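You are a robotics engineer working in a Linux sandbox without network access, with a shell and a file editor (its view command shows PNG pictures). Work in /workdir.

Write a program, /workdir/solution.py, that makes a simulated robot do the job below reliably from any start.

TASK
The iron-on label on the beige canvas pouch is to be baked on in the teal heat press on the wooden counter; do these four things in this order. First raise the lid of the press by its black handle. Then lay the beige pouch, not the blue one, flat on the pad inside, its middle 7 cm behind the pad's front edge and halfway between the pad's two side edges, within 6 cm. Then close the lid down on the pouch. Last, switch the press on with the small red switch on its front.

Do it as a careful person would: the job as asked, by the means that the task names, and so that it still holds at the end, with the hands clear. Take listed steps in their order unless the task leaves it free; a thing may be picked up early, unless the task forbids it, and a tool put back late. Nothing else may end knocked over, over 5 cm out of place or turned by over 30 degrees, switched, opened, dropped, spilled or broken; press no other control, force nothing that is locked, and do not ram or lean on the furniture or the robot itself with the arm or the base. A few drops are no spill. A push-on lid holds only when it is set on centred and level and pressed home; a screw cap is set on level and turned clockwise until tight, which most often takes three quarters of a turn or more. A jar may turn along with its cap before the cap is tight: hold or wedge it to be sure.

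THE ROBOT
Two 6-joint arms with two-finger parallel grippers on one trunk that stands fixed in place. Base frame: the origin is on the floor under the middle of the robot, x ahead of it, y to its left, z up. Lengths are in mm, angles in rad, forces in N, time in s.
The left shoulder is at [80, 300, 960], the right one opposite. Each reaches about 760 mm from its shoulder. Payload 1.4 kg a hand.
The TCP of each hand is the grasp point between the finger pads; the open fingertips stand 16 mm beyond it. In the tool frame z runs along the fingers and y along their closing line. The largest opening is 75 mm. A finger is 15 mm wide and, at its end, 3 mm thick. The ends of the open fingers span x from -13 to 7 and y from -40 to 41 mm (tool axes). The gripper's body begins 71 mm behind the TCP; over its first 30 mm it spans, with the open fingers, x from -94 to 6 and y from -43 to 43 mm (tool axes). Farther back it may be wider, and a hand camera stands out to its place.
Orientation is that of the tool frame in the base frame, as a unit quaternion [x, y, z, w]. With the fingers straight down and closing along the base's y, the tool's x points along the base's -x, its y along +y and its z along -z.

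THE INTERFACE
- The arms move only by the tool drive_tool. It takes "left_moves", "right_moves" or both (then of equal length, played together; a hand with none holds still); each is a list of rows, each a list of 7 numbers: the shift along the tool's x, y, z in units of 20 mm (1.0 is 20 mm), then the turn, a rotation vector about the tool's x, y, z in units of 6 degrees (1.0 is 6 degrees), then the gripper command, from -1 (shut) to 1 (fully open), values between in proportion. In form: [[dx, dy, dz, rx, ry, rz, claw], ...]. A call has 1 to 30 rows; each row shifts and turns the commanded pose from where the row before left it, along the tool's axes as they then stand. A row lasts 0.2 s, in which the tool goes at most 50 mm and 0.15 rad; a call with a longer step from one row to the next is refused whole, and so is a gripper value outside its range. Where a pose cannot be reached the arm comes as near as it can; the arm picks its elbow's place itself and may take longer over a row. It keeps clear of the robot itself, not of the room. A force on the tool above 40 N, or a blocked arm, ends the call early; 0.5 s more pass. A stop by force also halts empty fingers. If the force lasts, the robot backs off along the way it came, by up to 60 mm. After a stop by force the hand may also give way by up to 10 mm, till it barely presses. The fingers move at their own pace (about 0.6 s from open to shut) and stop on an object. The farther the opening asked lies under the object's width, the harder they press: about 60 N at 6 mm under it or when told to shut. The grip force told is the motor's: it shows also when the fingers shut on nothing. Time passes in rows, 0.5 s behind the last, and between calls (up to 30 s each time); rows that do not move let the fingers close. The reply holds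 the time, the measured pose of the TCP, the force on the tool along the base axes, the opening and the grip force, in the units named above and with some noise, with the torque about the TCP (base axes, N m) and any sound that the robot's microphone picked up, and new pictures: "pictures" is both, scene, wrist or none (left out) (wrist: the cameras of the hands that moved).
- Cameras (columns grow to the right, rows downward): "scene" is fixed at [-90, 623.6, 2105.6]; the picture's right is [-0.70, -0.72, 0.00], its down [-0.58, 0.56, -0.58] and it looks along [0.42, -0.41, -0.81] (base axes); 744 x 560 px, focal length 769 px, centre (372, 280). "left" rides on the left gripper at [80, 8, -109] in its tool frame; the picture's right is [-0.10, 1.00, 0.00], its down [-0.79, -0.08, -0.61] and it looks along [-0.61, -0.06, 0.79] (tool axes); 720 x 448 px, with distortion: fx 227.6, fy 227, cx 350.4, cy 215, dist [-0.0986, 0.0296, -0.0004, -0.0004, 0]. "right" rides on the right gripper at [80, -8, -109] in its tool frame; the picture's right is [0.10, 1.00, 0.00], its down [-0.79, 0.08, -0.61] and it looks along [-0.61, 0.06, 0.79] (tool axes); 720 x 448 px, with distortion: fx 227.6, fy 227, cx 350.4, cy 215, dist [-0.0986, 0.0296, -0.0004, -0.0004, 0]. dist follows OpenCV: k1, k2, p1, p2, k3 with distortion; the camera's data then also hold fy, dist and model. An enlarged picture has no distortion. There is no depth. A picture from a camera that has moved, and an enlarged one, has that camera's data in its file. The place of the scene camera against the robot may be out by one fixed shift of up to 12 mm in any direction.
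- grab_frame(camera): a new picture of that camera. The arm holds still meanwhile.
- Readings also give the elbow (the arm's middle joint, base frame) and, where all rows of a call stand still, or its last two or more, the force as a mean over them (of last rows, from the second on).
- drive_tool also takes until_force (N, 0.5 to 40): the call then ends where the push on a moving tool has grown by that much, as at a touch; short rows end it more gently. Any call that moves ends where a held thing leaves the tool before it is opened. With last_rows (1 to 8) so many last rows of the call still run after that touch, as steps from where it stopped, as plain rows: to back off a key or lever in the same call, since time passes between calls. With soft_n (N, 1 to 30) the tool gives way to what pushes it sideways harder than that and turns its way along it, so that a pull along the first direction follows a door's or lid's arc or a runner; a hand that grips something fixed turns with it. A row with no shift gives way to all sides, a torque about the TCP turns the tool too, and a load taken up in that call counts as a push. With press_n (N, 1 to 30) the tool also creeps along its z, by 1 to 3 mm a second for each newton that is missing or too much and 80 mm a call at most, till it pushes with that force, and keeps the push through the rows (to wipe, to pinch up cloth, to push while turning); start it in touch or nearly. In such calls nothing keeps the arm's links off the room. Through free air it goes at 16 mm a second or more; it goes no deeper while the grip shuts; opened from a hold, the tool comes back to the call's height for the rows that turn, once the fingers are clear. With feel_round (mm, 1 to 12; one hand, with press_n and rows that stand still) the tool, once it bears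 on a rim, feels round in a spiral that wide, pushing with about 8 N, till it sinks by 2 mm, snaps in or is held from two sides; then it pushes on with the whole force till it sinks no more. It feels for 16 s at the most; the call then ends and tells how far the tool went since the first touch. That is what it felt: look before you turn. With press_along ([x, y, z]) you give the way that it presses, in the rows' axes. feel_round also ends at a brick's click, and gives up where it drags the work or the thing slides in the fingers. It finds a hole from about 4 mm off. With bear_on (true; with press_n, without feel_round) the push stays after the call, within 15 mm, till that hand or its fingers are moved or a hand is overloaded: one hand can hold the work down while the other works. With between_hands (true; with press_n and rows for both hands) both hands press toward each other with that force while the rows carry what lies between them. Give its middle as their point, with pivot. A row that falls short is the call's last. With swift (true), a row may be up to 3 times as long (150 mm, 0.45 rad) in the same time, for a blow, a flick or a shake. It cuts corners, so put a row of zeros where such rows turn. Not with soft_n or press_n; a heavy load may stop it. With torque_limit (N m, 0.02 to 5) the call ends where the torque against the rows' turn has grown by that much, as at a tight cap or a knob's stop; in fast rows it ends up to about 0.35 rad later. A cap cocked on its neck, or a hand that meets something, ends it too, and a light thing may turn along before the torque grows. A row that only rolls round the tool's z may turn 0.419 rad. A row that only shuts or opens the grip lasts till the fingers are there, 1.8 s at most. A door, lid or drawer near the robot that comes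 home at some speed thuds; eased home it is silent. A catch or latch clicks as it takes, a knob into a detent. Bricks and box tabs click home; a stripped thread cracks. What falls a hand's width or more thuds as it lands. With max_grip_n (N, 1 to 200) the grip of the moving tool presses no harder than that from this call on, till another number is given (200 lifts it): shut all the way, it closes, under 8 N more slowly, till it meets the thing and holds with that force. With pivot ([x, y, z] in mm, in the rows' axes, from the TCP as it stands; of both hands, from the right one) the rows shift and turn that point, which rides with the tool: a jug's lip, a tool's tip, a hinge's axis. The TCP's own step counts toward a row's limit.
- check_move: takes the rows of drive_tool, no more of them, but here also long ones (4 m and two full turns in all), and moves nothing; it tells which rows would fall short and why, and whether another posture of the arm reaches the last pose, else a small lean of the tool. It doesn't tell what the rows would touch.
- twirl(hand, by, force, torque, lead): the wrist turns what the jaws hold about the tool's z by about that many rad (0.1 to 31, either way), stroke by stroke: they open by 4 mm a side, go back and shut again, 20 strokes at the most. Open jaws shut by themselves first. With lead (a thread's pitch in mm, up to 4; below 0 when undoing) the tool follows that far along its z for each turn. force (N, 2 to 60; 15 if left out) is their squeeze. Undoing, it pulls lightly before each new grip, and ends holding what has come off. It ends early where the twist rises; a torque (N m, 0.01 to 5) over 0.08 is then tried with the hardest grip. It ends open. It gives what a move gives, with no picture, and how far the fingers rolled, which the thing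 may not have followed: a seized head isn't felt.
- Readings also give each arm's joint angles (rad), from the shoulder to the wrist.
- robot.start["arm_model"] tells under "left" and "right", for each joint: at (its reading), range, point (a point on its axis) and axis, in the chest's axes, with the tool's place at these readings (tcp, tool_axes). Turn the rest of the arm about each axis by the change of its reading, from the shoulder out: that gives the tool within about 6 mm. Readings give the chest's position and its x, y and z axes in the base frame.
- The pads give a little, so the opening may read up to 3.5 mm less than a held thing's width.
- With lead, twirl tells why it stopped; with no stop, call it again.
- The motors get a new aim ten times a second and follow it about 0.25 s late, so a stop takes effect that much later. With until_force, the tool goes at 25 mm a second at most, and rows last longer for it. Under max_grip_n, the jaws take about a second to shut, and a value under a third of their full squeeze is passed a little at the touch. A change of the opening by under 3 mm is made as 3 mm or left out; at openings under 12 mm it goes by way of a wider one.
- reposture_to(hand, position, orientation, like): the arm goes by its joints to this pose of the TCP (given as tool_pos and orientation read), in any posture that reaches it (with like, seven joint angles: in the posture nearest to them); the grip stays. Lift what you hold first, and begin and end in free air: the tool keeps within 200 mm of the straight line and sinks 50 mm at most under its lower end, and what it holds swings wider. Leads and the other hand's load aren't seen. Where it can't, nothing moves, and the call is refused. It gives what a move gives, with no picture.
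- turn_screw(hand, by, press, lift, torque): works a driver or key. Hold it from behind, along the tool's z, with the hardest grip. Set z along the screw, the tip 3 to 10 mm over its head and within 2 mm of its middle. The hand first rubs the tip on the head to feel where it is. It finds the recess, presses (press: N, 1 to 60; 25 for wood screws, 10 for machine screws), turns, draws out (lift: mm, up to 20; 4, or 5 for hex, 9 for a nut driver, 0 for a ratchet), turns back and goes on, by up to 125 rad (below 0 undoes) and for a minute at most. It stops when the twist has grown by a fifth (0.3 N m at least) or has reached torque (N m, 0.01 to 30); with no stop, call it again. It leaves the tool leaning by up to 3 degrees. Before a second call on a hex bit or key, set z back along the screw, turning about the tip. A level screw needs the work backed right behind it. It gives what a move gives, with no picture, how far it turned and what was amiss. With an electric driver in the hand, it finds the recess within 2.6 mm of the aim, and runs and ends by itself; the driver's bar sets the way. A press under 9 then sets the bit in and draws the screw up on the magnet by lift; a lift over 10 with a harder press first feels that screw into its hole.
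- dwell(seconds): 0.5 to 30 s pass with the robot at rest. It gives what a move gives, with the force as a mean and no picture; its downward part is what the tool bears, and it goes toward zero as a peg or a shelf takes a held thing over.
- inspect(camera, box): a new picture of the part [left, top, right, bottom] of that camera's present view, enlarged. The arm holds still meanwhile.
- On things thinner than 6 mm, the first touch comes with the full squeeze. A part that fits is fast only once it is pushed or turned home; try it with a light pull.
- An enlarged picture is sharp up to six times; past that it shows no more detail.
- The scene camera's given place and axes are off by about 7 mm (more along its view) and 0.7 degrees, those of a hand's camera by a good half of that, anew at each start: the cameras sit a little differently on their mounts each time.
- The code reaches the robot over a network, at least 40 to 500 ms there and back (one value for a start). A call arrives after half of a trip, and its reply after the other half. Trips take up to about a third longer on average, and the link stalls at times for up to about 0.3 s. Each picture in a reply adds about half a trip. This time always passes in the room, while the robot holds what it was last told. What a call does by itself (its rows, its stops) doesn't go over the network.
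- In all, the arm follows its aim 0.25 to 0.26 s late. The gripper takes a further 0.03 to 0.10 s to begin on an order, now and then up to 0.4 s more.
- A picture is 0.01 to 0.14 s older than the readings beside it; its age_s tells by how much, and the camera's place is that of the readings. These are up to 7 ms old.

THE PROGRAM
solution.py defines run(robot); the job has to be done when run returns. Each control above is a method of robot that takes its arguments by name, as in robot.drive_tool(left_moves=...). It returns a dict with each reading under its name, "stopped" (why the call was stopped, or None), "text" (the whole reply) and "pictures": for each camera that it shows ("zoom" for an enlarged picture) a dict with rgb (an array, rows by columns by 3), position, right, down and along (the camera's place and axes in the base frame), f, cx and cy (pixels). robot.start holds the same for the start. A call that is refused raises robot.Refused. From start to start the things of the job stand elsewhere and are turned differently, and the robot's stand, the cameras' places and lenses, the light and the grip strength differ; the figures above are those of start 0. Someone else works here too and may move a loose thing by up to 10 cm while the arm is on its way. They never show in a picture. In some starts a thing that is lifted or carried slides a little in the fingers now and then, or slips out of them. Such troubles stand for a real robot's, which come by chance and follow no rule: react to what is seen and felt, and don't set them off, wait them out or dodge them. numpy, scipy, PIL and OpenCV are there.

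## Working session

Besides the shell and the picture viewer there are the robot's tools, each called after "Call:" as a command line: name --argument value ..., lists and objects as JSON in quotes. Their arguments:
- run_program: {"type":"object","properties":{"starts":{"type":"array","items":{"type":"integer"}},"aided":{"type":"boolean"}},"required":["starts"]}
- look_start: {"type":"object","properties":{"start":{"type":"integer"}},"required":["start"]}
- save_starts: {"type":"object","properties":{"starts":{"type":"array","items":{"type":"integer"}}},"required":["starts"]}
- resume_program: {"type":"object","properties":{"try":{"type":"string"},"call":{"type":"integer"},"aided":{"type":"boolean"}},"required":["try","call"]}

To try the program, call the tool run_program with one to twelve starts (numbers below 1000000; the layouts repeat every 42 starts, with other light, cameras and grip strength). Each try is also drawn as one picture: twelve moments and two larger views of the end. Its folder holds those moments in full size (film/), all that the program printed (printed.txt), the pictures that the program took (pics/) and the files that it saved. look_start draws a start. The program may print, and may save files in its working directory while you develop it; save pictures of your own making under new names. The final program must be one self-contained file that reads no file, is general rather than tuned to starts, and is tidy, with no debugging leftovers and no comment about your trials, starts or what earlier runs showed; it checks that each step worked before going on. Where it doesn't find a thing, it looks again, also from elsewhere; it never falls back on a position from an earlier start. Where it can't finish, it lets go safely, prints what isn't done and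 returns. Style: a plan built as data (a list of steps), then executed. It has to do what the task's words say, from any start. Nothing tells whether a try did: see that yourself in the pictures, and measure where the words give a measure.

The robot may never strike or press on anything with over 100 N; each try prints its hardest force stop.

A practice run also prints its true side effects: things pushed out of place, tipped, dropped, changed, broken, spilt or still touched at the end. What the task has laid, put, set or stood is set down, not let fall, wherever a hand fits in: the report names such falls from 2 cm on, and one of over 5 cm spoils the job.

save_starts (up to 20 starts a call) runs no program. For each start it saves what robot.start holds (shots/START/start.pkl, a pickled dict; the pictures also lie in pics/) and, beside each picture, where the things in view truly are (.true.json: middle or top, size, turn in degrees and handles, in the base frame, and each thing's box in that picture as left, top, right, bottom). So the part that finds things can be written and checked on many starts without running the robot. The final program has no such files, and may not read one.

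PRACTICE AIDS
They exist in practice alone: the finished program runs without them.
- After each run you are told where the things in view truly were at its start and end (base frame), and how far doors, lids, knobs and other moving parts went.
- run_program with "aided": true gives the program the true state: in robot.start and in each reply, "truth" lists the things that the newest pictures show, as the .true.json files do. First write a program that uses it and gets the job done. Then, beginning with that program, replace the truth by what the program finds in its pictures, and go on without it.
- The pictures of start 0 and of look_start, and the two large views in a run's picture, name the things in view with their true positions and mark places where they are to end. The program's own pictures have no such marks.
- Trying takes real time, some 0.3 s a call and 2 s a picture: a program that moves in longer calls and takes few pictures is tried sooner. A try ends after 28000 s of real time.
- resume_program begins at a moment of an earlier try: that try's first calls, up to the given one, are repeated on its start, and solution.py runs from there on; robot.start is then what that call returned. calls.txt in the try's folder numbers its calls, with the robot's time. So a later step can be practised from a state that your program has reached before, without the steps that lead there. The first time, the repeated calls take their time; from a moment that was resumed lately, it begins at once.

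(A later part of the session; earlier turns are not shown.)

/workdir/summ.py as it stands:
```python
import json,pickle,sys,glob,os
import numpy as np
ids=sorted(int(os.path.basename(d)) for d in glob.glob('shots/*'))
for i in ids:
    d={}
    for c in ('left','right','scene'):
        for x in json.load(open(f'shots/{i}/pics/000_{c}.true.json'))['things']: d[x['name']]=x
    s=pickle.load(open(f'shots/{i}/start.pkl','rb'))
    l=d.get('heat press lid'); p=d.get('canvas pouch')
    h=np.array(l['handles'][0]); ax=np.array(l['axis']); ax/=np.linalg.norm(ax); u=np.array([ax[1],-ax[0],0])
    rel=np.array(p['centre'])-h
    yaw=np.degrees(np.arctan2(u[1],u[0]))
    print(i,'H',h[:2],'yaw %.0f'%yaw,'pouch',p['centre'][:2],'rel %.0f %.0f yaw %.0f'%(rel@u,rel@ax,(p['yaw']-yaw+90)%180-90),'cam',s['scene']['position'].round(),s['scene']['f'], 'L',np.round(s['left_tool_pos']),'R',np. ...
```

```bash
cd /workdir; sed -i "s/s\['scene'\]/s['pictures']['scene']/g" summ.py; python3 summ.py; python3 -c "
import pickle
s=pickle.load(open('shots/0/start.pkl','rb')); print(list(s.keys()))"
```

```text
0 H [520. 200.] yaw -0 pouch [573.0, -89.0] rel 53 -289 yaw 12 cam [ -90.  624. 2106.] 769.3 L [307. 298. 885.] R [ 399. -299.  884.]
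1 H [520. 250.] yaw -0 pouch [624.0, -34.0] rel 104 -284 yaw 1 cam [ 182.  498. 1906.] 769.3 L [305. 298. 888.] R [ 397. -300.  884.]
2 H [520. 200.] yaw -0 pouch [578.0, -93.0] rel 58 -293 yaw -11 cam [ 773. -637. 1739.] 648.9 L [309. 298. 885.] R [ 397. -297.  884.]
3 H [520. 300.] yaw -0 pouch [584.0, -6.0] rel 64 -306 yaw -84 cam [ 471. -578. 1854.] 650.6 L [306. 298. 885.] R [ 396. -300.  884.]
4 H [520. 200.] yaw -0 pouch [638.0, -95.0] rel 118 -295 yaw 81 cam [ 830. -652. 1693.] 615.4 L [306. 299. 885.] R [ 398. -298.  884.]
5 H [520. 200.] yaw -0 pouch [587.0, -100.0] rel 67 -300 yaw 72 cam [-232.  504. 2077.] 769.3 L [306. 301. 885.] R [ 396. -301.  884.]
6 H [520. 200.] yaw -0 pouch [660.0, -93.0] rel 140 -293 yaw 75 cam [ 678. -699. 1708.] 600.9 L [309. 298. 886.] R [ 398. -300.  884.]
7 H [520. 150.] yaw -0 pouch [547.0, -140.0] rel 27 -290 yaw 75 cam [ 753. -573. 1797.] 699.5 L [399. 301. 885.] R [ 398. -300.  884.]
8 H [ 544. -191.] yaw -45 pouch [395.0, -467.0] rel 90 -301 yaw -53 cam [1021.  290. 1763.] 769.3 L [396. 297. 885.] R [ 303. -299.  884.]
9 H [520. 200.] yaw -0 pouch [624.0, -116.0] rel 104 -316 yaw 88 cam [ 114. -502. 1815.] 536.2 L [308. 298. 885.] R [ 396. -298.  884.]
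10 H [520. 150.] yaw -0 pouch [590.0, -159.0] rel 70 -309 yaw -18 cam [ 374. -544. 1861.] 690.0 L [400. 302. 885.] R [ 398. -299.  884.]
11 H [520. 200.] yaw -0 pouch [621.0, -115.0] rel 101 -315 yaw -4 cam [ -74.  413. 1763.] 769.3 L [305. 298. 889.] R [ 397. -300.  884.]
12 H [520. 200.] yaw -0 pouch [601.0, -87.0] rel 81 -287 yaw -82 cam [ 238. -593. 1796.] 526.8 L [394. 301. 890.] R [ 398. -298.  884.]
13 H [520. 250.] yaw -0 pouch [586.0, -34.0] rel 66 -284 yaw 28 cam [ 253. -487. 1887.] 517.3 L [307. 298. 885.] R [ 396. -300.  884.]
14 H [520. 200.] yaw -0 pouch [648.0, -95.0] rel 128 -295 yaw -37 cam [ 149. -542. 1801.] 531.3 L [307. 299. 885.] R [ 397. -297.  884.]
15 H [520. 150.] yaw -0 pouch [646.0, -137.0] rel 126 -287 yaw 16 cam [-156.  558. 2067.] 769.3 L [394. 301. 892.] R [ 396. -298.  885.]
16 H [520. 200.] yaw -0 pouch [611.0, -100.0] rel 91 -300 yaw -59 cam [ 256. -525. 1861.] 533.1 L [306. 298. 884.] R [ 396. -299.  884.]
17 H [520. 250.] yaw -0 pouch [632.0, -52.0] rel 112 -302 yaw -7 cam [  41.  498. 1833.] 725.4 L [306. 298. 885.] R [ 397. -301.  884.]
18 H [520. 200.] yaw -0 pouch [620.0, -120.0] rel 100 -320 yaw -80 cam [ 555. -725. 1701.] 584.9 L [307. 298. 885.] R [ 398. -299.  884.]
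19 H [520. 200.] yaw -0 pouch [571.0, -112.0] rel 51 -312 yaw -75 cam [ 312. -640. 1778.] 528.3 L [308. 298. 885.] R [ 398. -300.  884.]
20 H [520. 200.] yaw -0 pouch [586.0, -92.0] rel 66 -292 yaw -16 cam [ 175. -571. 1791.] 525.6 L [308. 298. 885.] R [ 398. -300.  884.]
21 H [520. 200.] yaw -0 pouch [644.0, -115.0] rel 124 -315 yaw -29 cam [ 661. 1121. 1765.] 769.3 L [306. 299. 885.] R [ 398. -299.  884.]
22 H [ 544. -191.] yaw -45 pouch [383.0, -448.0] rel 68 -296 yaw 17 cam [1268.  440. 1972.] 769.3 L [397. 300. 884.] R [ 306. -300.  884.]
23 H [520. 200.] yaw -0 pouch [639.0, -116.0] rel 119 -316 yaw 35 cam [ 693. -714. 1681.] 586.8 L [307. 298. 885.] R [ 398. -298.  884.]
24 H [ 544. -191.] yaw -45 pouch [386.0, -443.0] rel 66 -290 yaw -14 cam [ 980.  121. 1898.] 769.3 L [398. 298. 885.] R [ 303. -298.  884.]
25 H [520. 150.] yaw -0 pouch [604.0, -145.0] rel 84 -295 yaw 64 cam [ 606. -723. 1679.] 570.4 L [399. 301. 886.] R [ 396. -299.  884.]
26 H [ 544. -191.] yaw -45 pouch [416.0, -479.0] rel 113 -294 yaw 26 cam [1108.  148. 1767.] 743.0 L [401. 298. 893.] R [ 307. -298.  884.]
27 H [520. 250.] yaw -0 pouch [578.0, -30.0] rel 58 -280 yaw -64 cam [ -19.  375. 1860.] 769.3 L [307. 301. 890.] R [ 399. -298.  888.]
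28 H [520. 200.] yaw -0 pouch [652.0, -116.0] rel 132 -316 yaw -27 cam [ 843. -635. 1703.] 601.6 L [306. 298. 884.] R [ 397. -297.  884.]
29 H [520. 200.] yaw -0 pouch [630.0, -110.0] rel 110 -310 yaw 82 cam [ 769. -704. 1662.] 599.8 L [305. 302. 884.] R [ 396. -299.  884.]
30 H [520. 250.] yaw -0 pouch [599.0, -43.0] rel 79 -293 yaw -25 cam [ 801. -526. 1831.] 681.3 L [306. 298. 885.] R [ 399. -298.  884.]
31 H [520. 250.] yaw -0 pouch [598.0, -36.0] rel 78 -286 yaw -6 cam [ 817. -636. 1714.] 672.2 L [306. 298. 885.] R [ 399. -298.  884.]
32 H [520. 300.] yaw -0 pouch [592.0, -4.0] rel 72 -304 yaw 50 cam [ 689. -674. 1719.] 645.2 L [308. 298. 886.] R [ 398. -298.  884.]
33 H [520. 300.] yaw -0 pouch [589.0, -5.0] rel 69 -305 yaw -72 cam [ 220. -586. 1788.] 496.8 L [307. 298. 885.] R [ 398. -298.  883.]
34 H [520. 200.] yaw -0 pouch [647.0, -112.0] rel 127 -312 yaw 18 cam [ 170. -549. 1806.] 530.3 L [307. 298. 885.] R [ 397. -299.  884.]
35 H [520. 200.] yaw -0 pouch [626.0, -97.0] rel 106 -297 yaw -53 cam [ 213.  492. 1890.] 769.3 L [305. 303. 885.] R [ 398. -299.  884.]
36 H [520. 250.] yaw -0 pouch [644.0, -65.0] rel 124 -315 yaw 8 cam [ 707. -526. 1866.] 653.0 L [306. 299. 885.] R [ 398. -298.  884.]
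37 H [520. 150.] yaw -0 pouch [655.0, -154.0] rel 135 -304 yaw -88 cam [ 247.  489. 1870.] 769.3 L [395. 300. 889.] R [ 398. -298.  884.]
38 H [520. 200.] yaw -0 pouch [573.0, -104.0] rel 53 -304 yaw 33 cam [ 811.  727. 1648.] 566.4 L [307. 298. 885.] R [ 396. -298.  884.]
39 H [520. 200.] yaw -0 pouch [654.0, -110.0] rel 134 -310 yaw 16 cam [ 845. -450. 1864.] 654.6 L [305. 298. 888.] R [ 398. -299.  884.]
40 H [520. 200.] yaw -0 pouch [610.0, -82.0] rel 90 -282 yaw 48 cam [ 784. -697. 1663.] 622.7 L [307. 301. 885.] R [ 398. -298.  884.]
41 H [520. 200.] yaw -0 pouch [568.0, -106.0] rel 48 -306 yaw -58 cam [ 912. -510. 1784.] 713.8 L [401. 301. 897.] R [ 399. -300.  884.]
42 H [520. 200.] yaw -0 pouch [573.0, -89.0] rel 53 -289 yaw 12 cam [ 252. -537. 1848.] 532.0 L [307. 298. 885.] R [ 399. -299.  884.]
50 H [ 544. -191.] yaw -45 pouch [395.0, -467.0] rel 90 -301 yaw -53 cam [ 914.  876. 1773.] 769.3 L [396. 297. 885.] R [ 303. -299.  884.]
['stopped', 'text', 'time_s', 'left_tool_pos', 'left_orientation', 'left_contact_force', 'left_wrist_torque', 'left_width', 'left_gripper_force', 'left_joint angles', 'left_elbow', 'right_tool_pos', 'right_orientation', 'right_contact_force', 'right_wrist_torque', 'right_width', 'right_gripper_force', 'right_joint angles', 'right_elbow', 'chest position', 'chest axes', 'pictures', 'arm_model']
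```

```bash
mkdir -p /workdir/dev && cd /workdir/dev && cat > kin.py <<'E'
import numpy as np
from scipy.spatial.transform import Rotation as Rot

def unit(v):
    v=np.asarray(v,float); return v/np.linalg.norm(v)

def spin(axis, a):
    x,y,z=axis; c,s=np.cos(a),np.sin(a); C=1-c
    return np.array([[c+x*x*C,x*y*C-z*s,x*z*C+y*s],[y*x*C+z*s,c+y*y*C,y*z*C-x*s],[z*x*C-y*s,z*y*C+x*s,c+z*z*C]])

class Chain:
    def __init__(self, start, hand):
        m=start['arm_model'][hand]
        o=np.array(start['chest position']); A=np.array(start['chest axes']).T
        self.idx=[i for i,r in enumerate(m['range']) if r[1]>r[0]]
        self.at=np.array(m['at'])[self.idx]
        self.lo,self.hi=np.array(m['range'])[self.idx].T
        self.pt=np.array(m['point'])[self.idx]@A.T+o
        self.ax=np.array([unit(A@np.array(m['axis'][i])) for i in self.idx])
        self.tcp=A@np.array(m['tcp'])+o
        self.R=Rot.from_matrix(A@np.array(m['tool_axes']).T).as_matrix()
    def fk(self,q):
        R=np.eye(3); t=np.zeros(3); pts=[]; axs=[]
        for p,a,d in zip(self.pt,self.ax,q-self.at):
            pts.append(R@p+t); axs.append(R@a)
            S=spin(a,d); t=t+R@(p-S@p); R=R@S
        return R@self.tcp+t, R@self.R, np.array(pts), np.array(axs)
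    def ik(self,p,R,q,iters=60):
        q=np.array(q,float)
        for _ in range(iters):
            p0,R0,pts,axs=self.fk(q)
            e=np.r_[p-p0,200*Rot.from_matrix(R@R0.T).as_rotvec()]
            if np.abs(e).max()<0.05: break
            J=np.vstack([np.cross(axs,p0-pts).T,200*axs.T])
            d=np.linalg.solve(J.T@J+ (25+0.02*e@e)*np.eye(6),J.T@e)
            q=np.clip(q+d,self.lo,self.hi)
        return q,np.linalg.norm(e)
E
cat > t1.py <<'E'
import pickle,numpy as np
from kin import *
np.set_printoptions(precision=2,suppress=True,linewidth=200)
s=pickle.load(open('../shots/0/start.pkl','rb'))
for h in ('left','right'):
    c=Chain(s,h)
    print(h,c.lo,c.hi)
    p,R,pts,axs=c.fk(np.array([0,0,0.239,0,1.5708,0.])); print(p,R,pts,axs,sep='\n')
    p,R,pts,axs=c.fk(np.array([0,0,1.5708,0,1.5708,0.])); print(p,R,pts,axs,sep='\n')
E
python3 t1.py
```

```text
left [-2.58 -1.54  0.03 -1.54  0.03 -2.06] [3.02 2.06 3.05 1.54 3.11 2.06]
[ 179.46  300.09 1699.27]
[[ 0.97  0.    0.24]
 [-0.    1.   -0.  ]
 [-0.24 -0.    0.97]]
[[  60.1   300.1   919.1 ]
 [  80.1   300.1   960.  ]
 [  80.1   300.09 1223.98]
 [  79.79  300.08 1476.22]
 [  58.93  300.08 1557.44]
 [ 105.71  300.14 1582.41]]
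[[ 0.    0.   -1.  ]
 [ 0.    1.    0.  ]
 [ 0.    1.    0.  ]
 [ 0.    1.   -0.  ]
 [-0.97  0.    0.24]
 [-0.24  0.   -0.97]]
[ 565.41  300.07 1239.96]
[[-0.  0.  1.]
 [-0.  1. -0.]
 [-1. -0. -0.]]
[[  60.1   300.1   919.1 ]
 [  80.1   300.1   960.  ]
 [  80.1   300.09 1223.98]
 [ 325.1   300.07 1284.  ]
 [ 399.07  300.07 1323.49]
 [ 434.4   300.12 1283.95]]
[[ 0.  0. -1.]
 [ 0.  1.  0.]
 [ 0.  1.  0.]
 [ 0.  1. -0.]
 [ 0. -0.  1.]
 [-1.  0. -0.]]
right [-2.58 -1.54  0.03 -1.54  0.03 -2.06] [3.02 2.06 3.05 1.54 3.11 2.06]
[ 179.43 -299.91 1699.36]
[[ 0.97  0.    0.24]
 [-0.    1.   -0.  ]
 [-0.24 -0.    0.97]]
[[  60.1  -299.9   919.1 ]
 [  80.1  -299.91  960.  ]
 [  80.1  -299.84 1224.04]
 [  79.8  -299.82 1476.25]
 [  58.95 -299.93 1557.52]
 [ 105.67 -299.85 1582.45]]
[[ 0.    0.    1.  ]
 [ 0.    1.    0.  ]
 [ 0.    1.   -0.  ]
 [ 0.    1.   -0.  ]
 [ 0.97 -0.   -0.24]
 [ 0.24  0.    0.97]]
[ 565.42 -299.95 1240.05]
[[ 0.  0.  1.]
 [-0.  1. -0.]
 [-1. -0.  0.]]
[[  60.1  -299.9   919.1 ]
 [  80.1  -299.91  960.  ]
 [  80.1  -299.84 1224.04]
 [ 325.07 -299.85 1284.03]
 [ 399.1  -299.97 1323.52]
 [ 434.37 -299.89 1284.03]]
[[ 0.  0.  1.]
 [ 0.  1.  0.]
 [ 0.  1. -0.]
 [ 0.  1. -0.]
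 [-0.  0. -1.]
 [ 1. -0.  0.]]
```

```bash
cd /workdir/dev && cat > lib.py <<'E'
import numpy as np, pickle, json
from scipy.spatial.transform import Rotation as Rot
from kin import *
np.set_printoptions(precision=2,suppress=True,linewidth=200)

def pose(r,h):
    return np.array(r[h+'_tool_pos'],float), Rot.from_quat(r[h+'_orientation']).as_matrix()

def frame(z,y):
    z=unit(z); y=np.asarray(y,float); y=unit(y-z*(y@z)); return np.column_stack([np.cross(y,z),y,z])

def rows_between(p0,R0,p1,R1,claw,step=30,turn=0.12):
    rv=Rot.from_matrix(R0.T@R1).as_rotvec()
    n=max(1,int(np.ceil(max(np.linalg.norm(p1-p0)/step,np.linalg.norm(rv)/turn))))
    out=[]; R=R0
    for i in range(n):
        out.append([*(R.T@(p1-p0)/n/20),*(rv/n/np.radians(6)),claw])
        R=R@Rot.from_rotvec(rv/n).as_matrix()
    return [[float(v) for v in r] for r in out]

class Arm:
    def __init__(s,robot,h):
        s.robot=robot; s.h=h; s.r=robot.start; s.p,s.R=pose(s.r,h); s.claw=float(np.clip(s.r[h+'_width']/37.5-1,-1,1))
    def show(s,tag=''):
        p,R=pose(s.r,s.h)
        print(tag,s.h,'t=%.1f'%s.r['time_s'],'p',p,'err',p-s.p,'rot',np.degrees(Rot.from_matrix(R@s.R.T).as_rotvec()),'F',s.r[s.h+'_contact_force'],'w',s.r[s.h+'_width'],s.r[s.h+'_gripper_force'],'q',s.r[s.h+'_joint angles'],s.r['stopped'])
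        extra=[l for l in s.r['text'].split('\n') if not l.startswith(('left_','right_','time_s','chest'))]
        if extra: print('   ',extra)
    def go(s,p=None,R=None,claw=None,step=30,turn=0.12,tag='',hold=0,**kw):
        p=s.p if p is None else np.array(p,float); R=s.R if R is None else R
        if claw is not None: s.claw=claw
        rows=rows_between(s.p,s.R,p,R,s.claw,step,turn)+[[0.]*6+[s.claw]]*hold
        s.p,s.R=p,R
        pics=kw.pop('pictures',None)
        for i in range(0,len(rows),30):
            k=dict(kw)
            if pics and i+30>=len(rows): k['pictures']=pics
            s.r=s.robot.drive_tool(**{s.h+'_moves':rows[i:i+30]},**k)
            if s.r['stopped']: break
        s.show(tag)
        if s.r['stopped']: s.p,s.R=pose(s.r,s.h)
        return s.r
    def jump(s,p,R,like=None,tag=''):
        kw={} if like is None else {'like':like}
        s.r=s.robot.reposture_to(hand=s.h,position=[float(v) for v in p],orientation=[float(v) for v in Rot.from_matrix(R).as_quat()],**kw)
        s.p,s.R=np.array(p,float),R; s.show(tag); return s.r

def project(cam,P):
    d=np.atleast_2d(P)-cam['position']
    x=d@cam['right']/(d@cam['along']); y=d@cam['down']/(d@cam['along'])
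    if 'dist' in cam:
        k1,k2,p1,p2,k3=cam['dist']; r2=x*x+y*y; g=1+k1*r2+k2*r2*r2+k3*r2**3
        x,y=x*g+2*p1*x*y+p2*(r2+2*x*x), y*g+p1*(r2+2*y*y)+2*p2*x*y
    return np.stack([cam['cx']+cam['f']*x,cam['cy']+cam.get('fy',cam['f'])*y],-1)
def box_round(cam,P,m=10):
    uv=project(cam,P); h,w=cam['rgb'].shape[:2]
    return [int(max(0,uv[:,0].min()-m)),int(max(0,uv[:,1].min()-m)),int(min(w,uv[:,0].max()+m)),int(min(h,uv[:,1].max()+m))]
E
cat > ../solution.py <<'E'
import sys; sys.path.insert(0,'/workdir/dev')
from lib import *
def run(robot):
    S=robot.start
    print(S.keys()); print(type(S.get('truth')))
    sc=S['pictures']['scene']
    r=robot.inspect(camera='scene',box=box_round(sc,[[500,30,850],[500,370,850],[980,30,850],[980,370,850],[980,370,1020],[980,30,1020],[500,370,1040],[500,30,1040]]))
    print({k:(v.shape if k=='rgb' else v) for k,v in r['pictures']['zoom'].items()})
    L=Arm(robot,'left'); Rr=Arm(robot,'right')
    for i in range(3): L.go(tag='zero')
    L.go(L.p+[0,0,200],tag='up')
    for i in range(3): L.go(tag='zero')
    a=np.radians(60)
    L.go([400,200,1100],frame([np.cos(a),0,-np.sin(a)],[0,1,0]),tag='view',pictures='wrist')
    L.go([400,200,1000],frame([0,0,-1],[0,1,0]),tag='view',pictures='wrist')
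    L.go([380,200,980],frame([1,0,0],[0,0,1]),tag='view',pictures='both')
    L.go([420,100,900],frame([1,0,0],[0,0,1]),tag='view',pictures='wrist')
    r=robot.inspect(camera='left',box=[240,0,480,220])
    print({k:(v.shape if k=='rgb' else v) for k,v in r['pictures']['zoom'].items()})
    print(r.get('truth'))
E
```

```text
(no output)
```

Call:
run_program --starts '[0]' --aided true

```text
start 0: the program ran to its end; ended at 16 s after 13 calls; force stops 0; side effects: none; picture: runs/004_start0/film.png
truly, at the start (base frame, mm): heat press lid middle [706.0, 200.0, 957.0], turned to -0.0 degrees (shut 0.0, open 55.0); canvas pouch middle [573.0, -89.0, 853.0], turned 12.0 degrees; heat press power switch middle [539.0, 80.0, 874.0], turned to -0.0 degrees (shut 0.0, open 40.0); heat press heat dial middle [540.0, 150.0, 882.0], turned to 0.0 degrees (shut 0.0, open 180.0); tumble dryer start button middle [504.0, 465.0, 760.0], slid to -0.0 (shut 0.0, open 2.0); creased cotton square middle [680.0, -460.0, 865.0], its own corners [[552.0, -335.0, 867.0], [551.0, -583.0, 864.0], [809.0, -582.0, 865.0], [810.0, -335.0, 864.0]], 99% lying open; wool pressing mat middle [680.0, -460.0, 856.0], turned -90.0 degrees; tumble dryer power button middle [504.0, 570.0, 760.0], slid to -0.0 (shut 0.0, open 2.0); mug middle [650.0, 520.0, 897.0], turned -90.0 degrees
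truly, at the end (base frame, mm): heat press lid middle [706.0, 200.0, 957.0], turned to -0.0 degrees (shut 0.0, open 55.0); canvas pouch middle [573.0, -89.0, 853.0], turned 12.0 degrees; heat press power switch middle [539.0, 80.0, 874.0], turned to -0.0 degrees (shut 0.0, open 40.0); heat press heat dial middle [540.0, 150.0, 882.0], turned to 0.0 degrees (shut 0.0, open 180.0); creased cotton square middle [680.0, -460.0, 865.0], its own corners [[552.0, -335.0, 867.0], [551.0, -583.0, 864.0], [809.0, -582.0, 865.0], [810.0, -335.0, 864.0]], 99% lying open; wool pressing mat middle [680.0, -460.0, 856.0], turned -90.0 degrees; heat press middle [755.0, 200.0, 910.0], turned -90.0 degrees; pressing bench top left drawer middle [743.0, 70.0, 650.0], slid to 0.0 (shut 0.0, open 353.0); tumble dryer start button middle [504.0, 465.0, 760.0], slid to -0.0 (shut 0.0, open 2.0)
truly, parts that move: heat press lid turns from 0 (shut) to 55 (open) degrees: -0 at the start, -0 to -0 on the way, -0 at the end; heat press power switch turns from 0 (shut) to 40 (open) degrees: -0 at the start, -0 to -0 on the way, -0 at the end; heat press heat dial turns from 0 (shut) to 180 (open) degrees: 0 at the start, 0 to 0 on the way, 0 at the end; tumble dryer start button slides from 0 (shut) to 2 (open) mm: -0 at the start, -0 to -0 on the way, -0 at the end; tumble dryer power button slides from 0 (shut) to 2 (open) mm: -0 at the start, -0 to -0 on the way, -0 at the end; pressing bench top left drawer slides from 0 (shut) to 353 (open) mm: 0 at the start, 0 to 0 on the way, 0 at the end
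None
    ['left hand out of reach, approached as far as the arm can: row 18 (row 18: joint 4 at its end (1 is at the shoulder); short by 2.0 mm and 0.105 rad)', "left joints allow a turn about the tool's z of: [0.0, -2.443]"]
view left t=16.1 p [424.4  99.  862.8] err [  4.4  -1.  -37.2] rot [-4.47  4.13  4.24] F [-1.0, 2.7, 3.4] w 74.9 0.0 q [0.902, 0.831, 0.0, 2.398, -1.525, 2.539, -1.384] None
    ["left joints allow a turn about the tool's z of: [0.175, -1.745]"]
{'position': array([311.3, 170.9, 872.6]), 'right': array([ 0.08, -0.02,  1.  ]), 'down': array([-0.55, -0.83,  0.03]), 'along': array([ 0.83, -0.56, -0.07]), 'f': 427.8, 'cx': 339.7, 'cy': 440.1, 'age_s': 0.131, 'rgb': (450, 720, 3)}
[{'name': 'heat press lid', 'centre': [706.0, 200.0, 957.0], 'handles': [[520.0, 200.0, 1020.0]], 'moves': 'turns', 'axis': [0.0, 1.0, 0.0], 'pivot': [910.0, 200.0, 980.0], 'now': -0.0, 'shut_open': [0.0, 55.0]}, {'name': 'canvas pouch', 'centre': [573.0, -89.0, 853.0], 'size': [180.0, 150.0, 6.0], 'yaw': 12.0, 'tilt': 0, 'foot_top_z': [850.0, 856.0]}, {'name': 'heat press power switch', 'centre': [539.0, 80.0, 874.0], 'handles': [[534.0, 80.0, 872.0]], 'moves': 'turns', 'axis': [0.0, 1.0, 0.0], 'pivot': [550.0, 80.0, 878.0], 'now': -0.0, 'shut_open': [0.0, 40.0]}, {'name': 'heat press heat dial', 'centre': [540.0, 150.0, 882.0], 'handles': [[534.0, 150.0, 882.0]], 'moves': 'turns', 'axis': [1.0, 0.0, 0.0], 'pivot': [550.0, 150.0, 882.0], 'now': 0.0, 'shut_open': [0.0, 180.0]}, {'name': 'creased cotton square', 'centre': [680.0, -460.0, 865.0], 'corners': [[551.0, -583.0, 864.0], [809.0, -582.0, 865.0], [810.0, -335.0, 864.0], [552.0, -335.0, 867.0]], 'top_z': 878.0, 'own_corners': [[552.0, -335.0, 867.0], [551.0, -583.0, 864.0], [809.0, -582.0, 865.0], [810.0, -335.0, 864.0]],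 'lies_open': 0.99}, {'name': 'wool pressing mat', 'centre': [680.0, -460.0, 856.0], 'size': [380.0, 340.0, 13.0], 'yaw': -90.0, 'tilt': 0, 'foot_top_z': [850.0, 863.0]}, {'name': 'heat press', 'centre': [755.0, 200.0, 910.0], 'size': [300.0, 410.0, 120.0], 'yaw': -90.0, 'tilt': 0, 'foot_top_z': [850.0, 970.0]}, {'name': 'pressing bench top left drawer', 'centre': [743.0, 70.0, 650.0], 'handles': [[513.0, 70.0, 688.0]], 'moves': 'slides', 'axis': [-1.0, 0.0, 0.0], 'now': 0.0, 'shut_open': [0.0, 353.0]}, {'name': 'tumble dryer start button', 'centre': [504.0, 465.0, 760.0], 'handles': [[502.0, 465.0, 760.0]], 'moves': 'slides', 'axis': [1.0, 0.0, 0.0], 'now': -0.0, 'shut_open': [0.0, 2.0]}]
```

```bash
cd /workdir; ls -R runs/004_start0; cut -c1-400 runs/004_start0/printed.txt | head -40; cat runs/004_start0/calls.txt | cut -c1-200
```

```text
runs/004_start0:
calls.txt
film
film.png
pics
printed.txt
solution.py

runs/004_start0/film:
00_0s.png
01_0s.png
02_5s.png
03_5s.png
04_5s.png
05_5s.png
06_14s.png
07_14s.png
08_14s.png
09_14s.png
10_16s.png
11_16s.png

runs/004_start0/pics:
000_left.json
000_left.png
000_right.json
000_right.png
000_scene.json
000_scene.png
001_zoom.json
001_zoom.png
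010_left.json
010_left.png
011_left.json
011_left.png
012_left.json
012_left.png
012_scene.json
012_scene.png
013_left.json
013_left.png
014_zoom.json
014_zoom.png
dict_keys(['stopped', 'text', 'time_s', 'left_tool_pos', 'left_orientation', 'left_contact_force', 'left_wrist_torque', 'left_width', 'left_gripper_force', 'left_joint angles', 'left_elbow', 'right_tool_pos', 'right_orientation', 'right_contact_force', 'right_wrist_torque', 'right_width', 'right_gripper_force', 'right_joint angles', 'right_elbow', 'chest position', 'chest axes', 'truth', 'pictures
<class 'list'>
{'position': array([ -90. ,  623.6, 2105.6]), 'right': array([-0.7 , -0.72,  0.  ]), 'down': array([-0.58,  0.56, -0.58]), 'along': array([ 0.42, -0.41, -0.81]), 'f': 1359.0, 'cx': 630.8, 'cy': 300.3, 'age_s': 0.103, 'rgb': (560, 744, 3)}
zero left t=0.9 p [307.  297.9 884.9] err [ 0.  -0.2  0. ] rot [0. 0. 0.] F [0.5, -0.4, 0.2] w 74.9 0.1 q [0.005, 0.138, 0.0, 2.063, 0.934, 1.566, -0.005] None
    ["left joints allow a turn about the tool's z of: [2.094, -2.094]"]
zero left t=1.8 p [307.  297.9 884.9] err [ 0.  -0.2  0. ] rot [0. 0. 0.] F [0.1, -0.8, 0.5] w 74.9 0.1 q [0.005, 0.138, 0.0, 2.063, 0.934, 1.566, -0.005] None
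    ["left joints allow a turn about the tool's z of: [2.094, -2.094]"]
zero left t=2.6 p [307.  297.9 884.9] err [ 0.  -0.2  0. ] rot [0. 0. 0.] F [0.1, 0.3, -0.6] w 74.9 0.1 q [0.005, 0.138, 0.0, 2.063, 0.934, 1.566, -0.005] None
    ["left joints allow a turn about the tool's z of: [2.094, -2.094]"]
up left t=4.4 p [ 304.8  297.6 1033.8] err [ -2.2  -0.5 -51.1] rot [ 0.   -0.   -0.11] F [-4.1, -0.2, -4.4] w 74.9 0.2 q [0.007, 0.077, 0.0, 1.529, 1.529, 1.566, -0.005] None
    ['left hand out of reach, approached as far as the arm can: row 6 (row 6: joint 4 at its end (1 is at the shoulder); short by 21.0 mm and 0.0 rad)', "left joints allow a turn about the tool's z of: [2.094, -2.094]"]
zero left t=5.2 p [ 305.1  297.4 1033.9] err [ -1.9  -0.7 -51. ] rot [ 0.   -0.   -0.11] F [-1.3, -0.6, -1.5] w 74.9 0.0 q [0.009, 0.077, 0.0, 1.529, 1.527, 1.566, -0.003] None
    ["left joints allow a turn about the tool's z of: [2.094, -2.094]"]
zero left t=6.0 p [ 305.1  297.4 1033.9] err [ -1.9  -0.7 -51. ] rot [ 0.   -0.   -0.11] F [-1.3, -0.2, -2.5] w 74.9 0.0 q [0.009, 0.077, 0.0, 1.529, 1.527, 1.566, -0.003] None
    ["left joints allow a turn about the tool's z of: [2.094, -2.094]"]
zero left t=6.8 p [ 305.1  297.4 1034. ] err [ -1.9  -0.7 -50.9] rot [ 0.   -0.   -0.11] F [-0.7, 0.0, -1.9] w 74.9 0.1 q [0.009, 0.077, 0.0, 1.529, 1.527, 1.566, -0.003] None
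    ["left joints allow a turn about the tool's z of: [2.094, -2.094]"]
view left t=8.4 p [ 399.1  199.5 1049.8] err [ -0.9  -0.5 -50.2] rot [-0.02  0.2  -0.36] F [0.4, 1.2, 0.6] w 74.9 0.2 q [0.328, 0.038, 0.0, 1.543, 1.063, 1.73, 0.283] None
    ["left joints allow a turn about the tool's z of: [2.443, -1.745]"]
view left t=10.1 p [399.2 198.6 952.1] err [ -0.8  -1.4 -47.9] rot [ 0.57 -0.57  0.23] F [-6.4, 0.5, -1.7] w 74.9 0.1 q [0.264, 0.48, 0.0, 1.335, 1.318, 1.583, 0.267] None
    ["left joints allow a turn about the tool's z of: [2.443, -1.745]"]
view left t=14.4 p [382.5 198.4 935.6] err [  2.5  -1.6 -44.4] rot [-4.47  4.24  4.36] F [-0.5, -0.7, 2.9] w 74.9 0.0 q [0.775, 0.342, 0.0, 2.869, -1.524, 2.416, -1.408] None
    ['left hand out of reach, approached as far as the arm can: row 18 (row 18: joint 4 at its end (1 is at the shoulder); short by 2.0 mm and 0.105 rad)', "left joints allow a turn about the tool's z of: [0.0, -2.443]"]
view left t=16.1 p [424.4  99.  862.8] err [  4.4  -1.  -37.2] rot [-4.47  4.13  4.24] F [-1.0, 2.7, 3.4] w 74.9 0.0 q [0.902, 0.831, 0.0, 2.398, -1.525, 2.539, -1.384] None
    ["left joints allow a turn about the tool's z of: [0.175, -1.745]"]
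{'position': array([311.3, 170.9, 872.6]), 'right': array([ 0.08, -0.02,  1.  ]), 'down': array([-0.55, -0.83,  0.03]), 'along': array([ 0.83, -0.56, -0.07]), 'f': 427.8, 'cx': 339.7, 'cy': 440.1, 'age_s': 0.131, 'rgb': (450, 720, 3)}
[{'name': 'heat press lid', 'centre': [706.0, 200.0, 957.0], 'handles': [[520.0, 200.0, 1020.0]], 'moves': 'turns', 'axis': [0.0, 1.0, 0.0], 'pivot': [910.0, 200.0, 980.0], 'now': -0.0, 'shut_open': [0.0, 55.0]}, {'name': 'canvas pouch', 'centre': [573.0, -89.0, 853.0], 'size': [180.0, 150.0, 6.0], 'yaw': 12.0, 'tilt': 0, 'foot_top_z': [850.0, 856.0]}, {'name': 'heat press power switch', 'centre':
1 0.1 s inspect
2 0.9 s drive_tool
3 1.8 s drive_tool
4 2.6 s drive_tool
5 4.4 s drive_tool
6 5.2 s drive_tool
7 6.0 s drive_tool
8 6.8 s drive_tool
9 8.4 s drive_tool
10 10.1 s drive_tool
11 14.4 s drive_tool
12 16.1 s drive_tool
13 16.2 s inspect
```

```bash
cd /workdir; cat > dev/mont.py <<'E'
import sys
from PIL import Image
def mont(files,out,cols=2,scale=1.0):
    ims=[Image.open(f).convert('RGB') for f in files]
    w=max(i.width for i in ims); h=max(i.height for i in ims)
    W=Image.new('RGB',(w*cols,h*((len(ims)+cols-1)//cols)))
    for k,i in enumerate(ims): W.paste(i,(w*(k%cols),h*(k//cols)))
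    if scale!=1: W=W.resize((int(W.width*scale),int(W.height*scale)),Image.LANCZOS)
    W.save(out)
if __name__=='__main__':
    mont(sys.argv[4:],sys.argv[1],int(sys.argv[2]),float(sys.argv[3]))
E
cd runs/004_start0/pics; python3 /workdir/dev/mont.py /workdir/pics/a.png 2 1 001_zoom.png 010_left.png 011_left.png 012_left.png 013_left.png 014_zoom.png
```

```text
(no output)
```

View /workdir/pics/a.png

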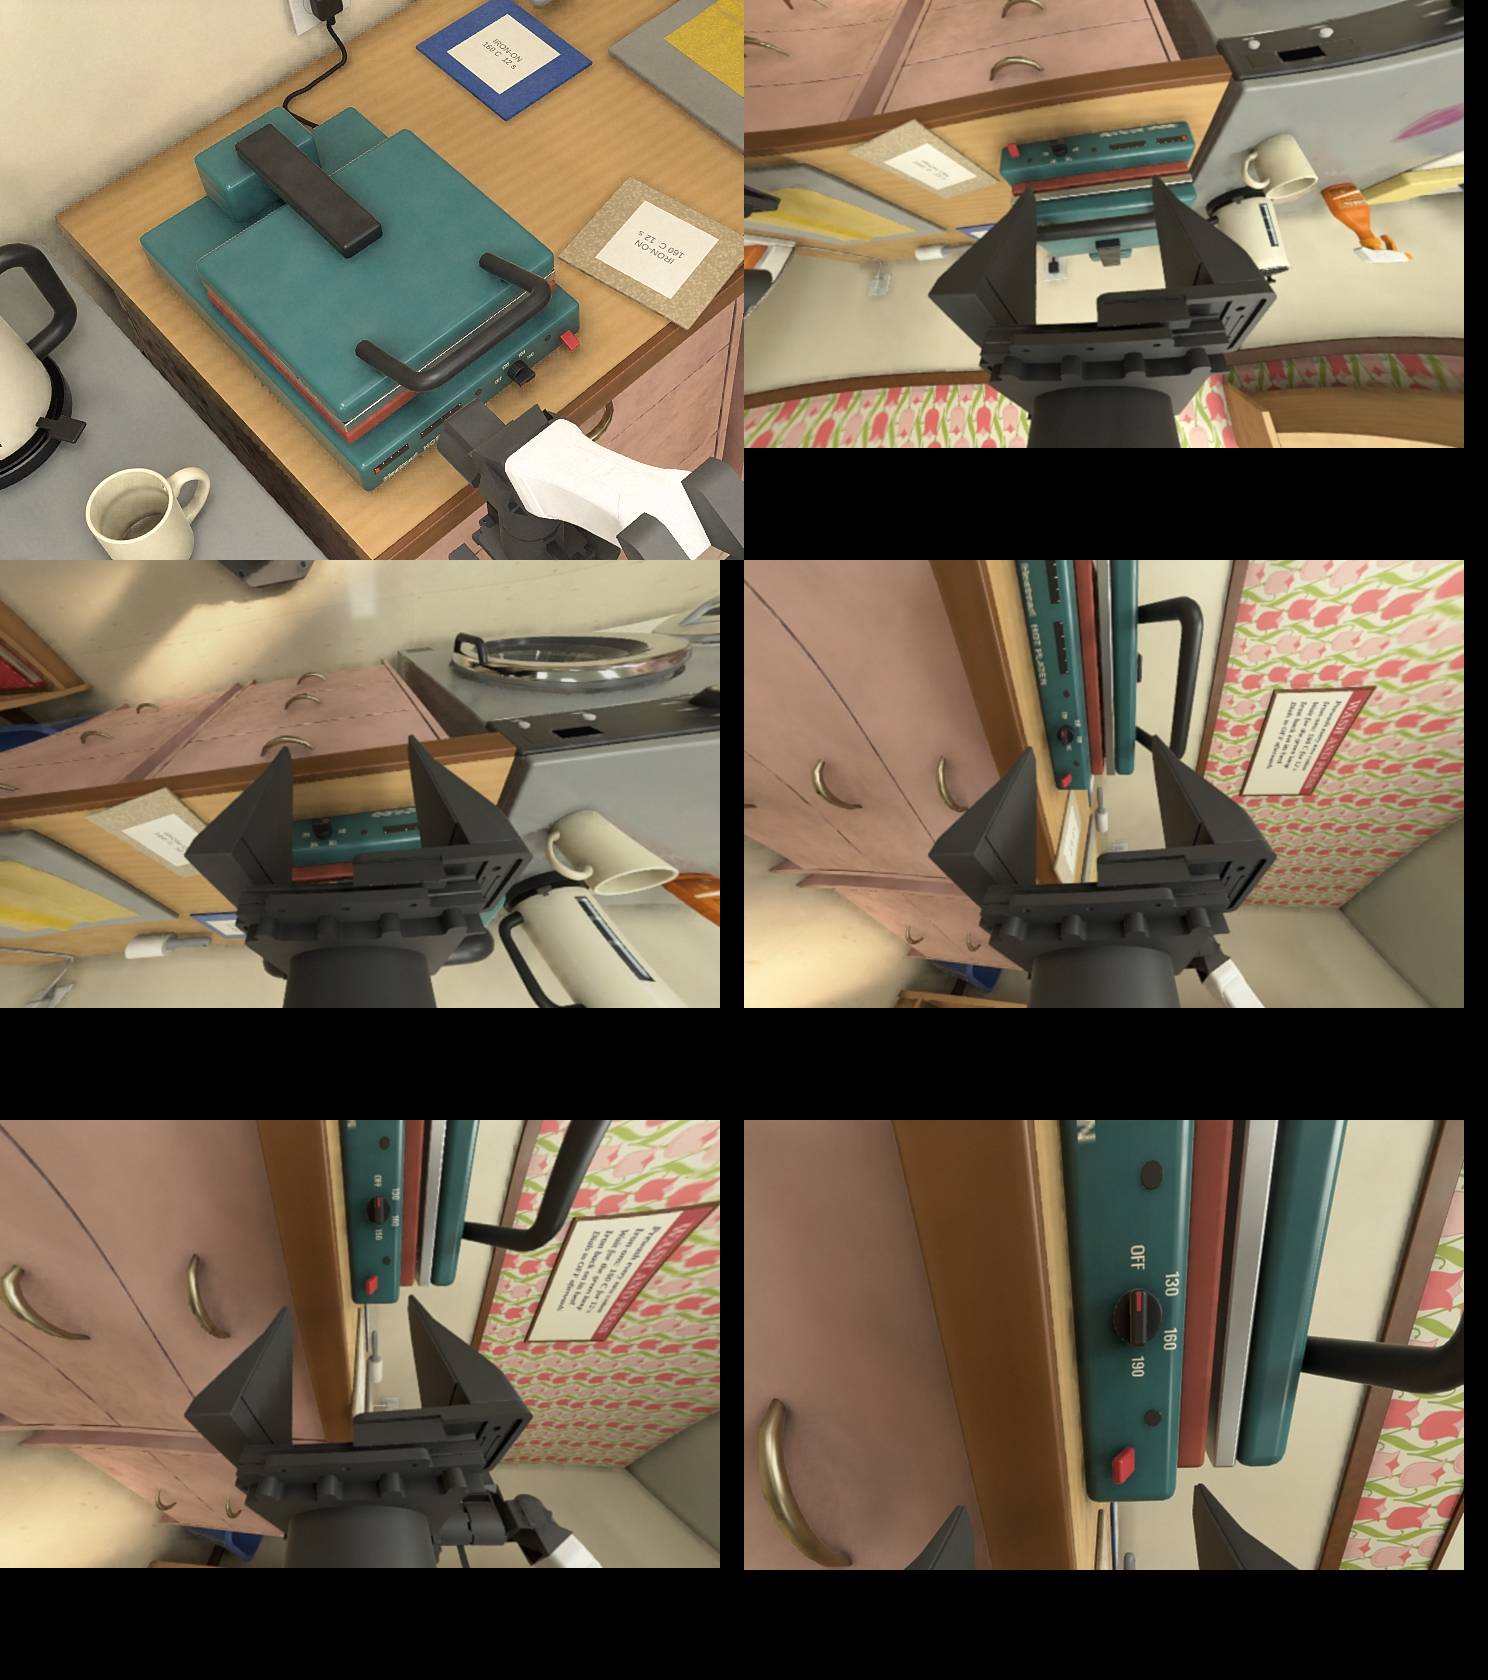

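```bash
cd /workdir/dev && cat >> lib.py <<'E'

SEEDS=[[0,0.3,2.0,0.5,1.57,0],[0,0.6,2.2,-1.0,1.57,1.57],[0,0.6,2.2,-1.0,1.57,-1.57],[0,1.0,0.8,0,1.57,1.57],[0,1.0,0.8,0,1.57,-1.57],[0,0.5,1.5,1.0,1.57,0]]
def solve(c,p,R,q0=None):
    best=None
    seeds=([q0] if q0 is not None else [])
    for s in SEEDS:
        s=np.array(s,float); d=p-c.pt[0]; s[0]=np.arctan2(d[1],d[0])*c.ax[0][2]; seeds.append(s)
    for s in seeds:
        q,e=c.ik(p,R,s)
        if e<0.5 and q[2]>0.3: return q
    return None
def margin(c,q):
    lo=c.lo.copy(); lo[2]=0.24
    return min((q-lo).min(),(c.hi-q).min())

class Arm2(Arm):
    """stateless: always plans from the measured pose"""
    def __init__(s,robot,h,model=None):
        super().__init__(robot,h); s.c=Chain(model or robot.start,h)
    @property
    def q(s): return np.array(s.r[s.h+'_joint angles'])[s.c.idx]
    @property
    def now(s): return pose(s.r,s.h)
    def path(s,poses,claw=None,step=30,turn=0.12,tag='',hold=0,**kw):
        if claw is not None: s.claw=claw
        p0,R0=s.now; rows=[]
        for p,R in poses:
            rows+=rows_between(p0,R0,p,R,s.claw,step,turn); p0,R0=p,R
        rows+=[[0.]*6+[s.claw]]*hold
        s.p,s.R=p0,R0
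        return s.send(rows,tag,**kw)
    def send(s,rows,tag='',**kw):
        pics=kw.pop('pictures',None)
        for i in range(0,len(rows),30):
            k=dict(kw)
            if pics and i+30>=len(rows): k['pictures']=pics
            s.r=s.robot.drive_tool(**{s.h+'_moves':rows[i:i+30]},**k)
            if s.r['stopped']: break
        s.show(tag); return s.r
    def line(s,p=None,R=None,**kw):
        p0,R0=s.now
        return s.path([(p0 if p is None else np.array(p,float),R0 if R is None else R)],**kw)
    def grip(s,claw,tag='grip',n=1,**kw):
        s.claw=claw; return s.send([[0.]*6+[claw]]*n,tag,**kw)
    def joint(s,p,R,**kw):
        p=np.array(p,float); q1=solve(s.c,p,R,s.q); assert q1 is not None, 'unreachable'
        q0=s.q; n=int(np.ceil(np.abs(q1-q0).max()/0.07))+1
        return s.path([s.c.fk(q0+(q1-q0)*t)[:2] for t in np.linspace(0,1,n+1)[1:]],step=45,turn=0.14,**kw)
    def show(s,tag=''):
        p,R=pose(s.r,s.h)
        tr={t['name']:t for t in s.r.get('truth') or []}
        ex=''
        if 'heat press lid' in tr: ex+=' lid %.1f'%tr['heat press lid']['now']
        if 'heat press power switch' in tr: ex+=' sw %.1f'%tr['heat press power switch']['now']
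        if 'canvas pouch' in tr: t=tr['canvas pouch']; ex+=' pouch %s yaw %s tilt %s'%(t['centre'],t['yaw'],t['tilt'])
        print(tag,s.h[0],'t=%.1f'%s.r['time_s'],'p',p.round(1),'err',(p-s.p).round(1),'rot',np.degrees(Rot.from_matrix(R@s.R.T).as_rotvec()).round(1),'F',s.r[s.h+'_contact_force'],'T',s.r[s.h+'_wrist_torque'],'w',s.r[s.h+'_width'],s.r[s.h+'_gripper_force'],'q',s.q,s.r['stopped'],ex)
        extra=[l for l in s.r['text'].split('\n') if not l.startswith(('left_','right_','time_s','chest')) and 'joints allow' not in l]
        if extra: print('   ',extra)
def aim(pitch,yaw):
    a,b=np.radians([pitch,yaw]); return np.array([np.cos(a)*np.cos(b),np.cos(a)*np.sin(b),-np.sin(a)])
E
cat > ../solution.py <<'E'
import sys; sys.path.insert(0,'/workdir/dev')
from lib import *
def run(robot):
    S=robot.start
    tr={t['name']:t for t in S['truth']}
    piv=np.array(tr['heat press lid']['pivot']); H=np.array(tr['heat press lid']['handles'][0])
    L=Arm2(robot,'left')
    def hp(a): return piv+spin([0,1,0],np.radians(a))@(H-piv)
    def ori(pitch,yaw=-10):
        z=aim(pitch,yaw); return frame(z,np.cross(z,[0,1,0]))
    R=ori(20)
    L.joint(H-R[:,2]*90,R,tag='pre',pictures='both')
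    robot.inspect(camera='left',box=[180,0,540,224])
    L.line(H+R[:,2]*3,R,tag='at',pictures='both')
    L.grip(-1,max_grip_n=20,pictures='both')
    for a0 in range(0,50,10):
        L.path([(hp(a)+ori(20-a*0.8)[:,2]*3,ori(20-a*0.8)) for a in np.arange(a0+2,a0+11,2)],tag='arc%d'%(a0+10),pictures='both')
        if a0 in (10,30,40):
            L.grip(0.2,tag='release',pictures='scene',n=3)
            L.grip(-1,tag='regrip',pictures='scene')
    L.grip(1,tag='release',pictures='scene',n=3)
    p,R=L.now
    L.line(p-R[:,2]*100,tag='back',pictures='both')
    robot.dwell(seconds=5)
    L.joint([400,200,1100],frame(aim(50,0),[0,1,0]),tag='view',pictures='both')
    robot.inspect(camera='left',box=[180,0,540,224])
E
```

```text
(no output)
```

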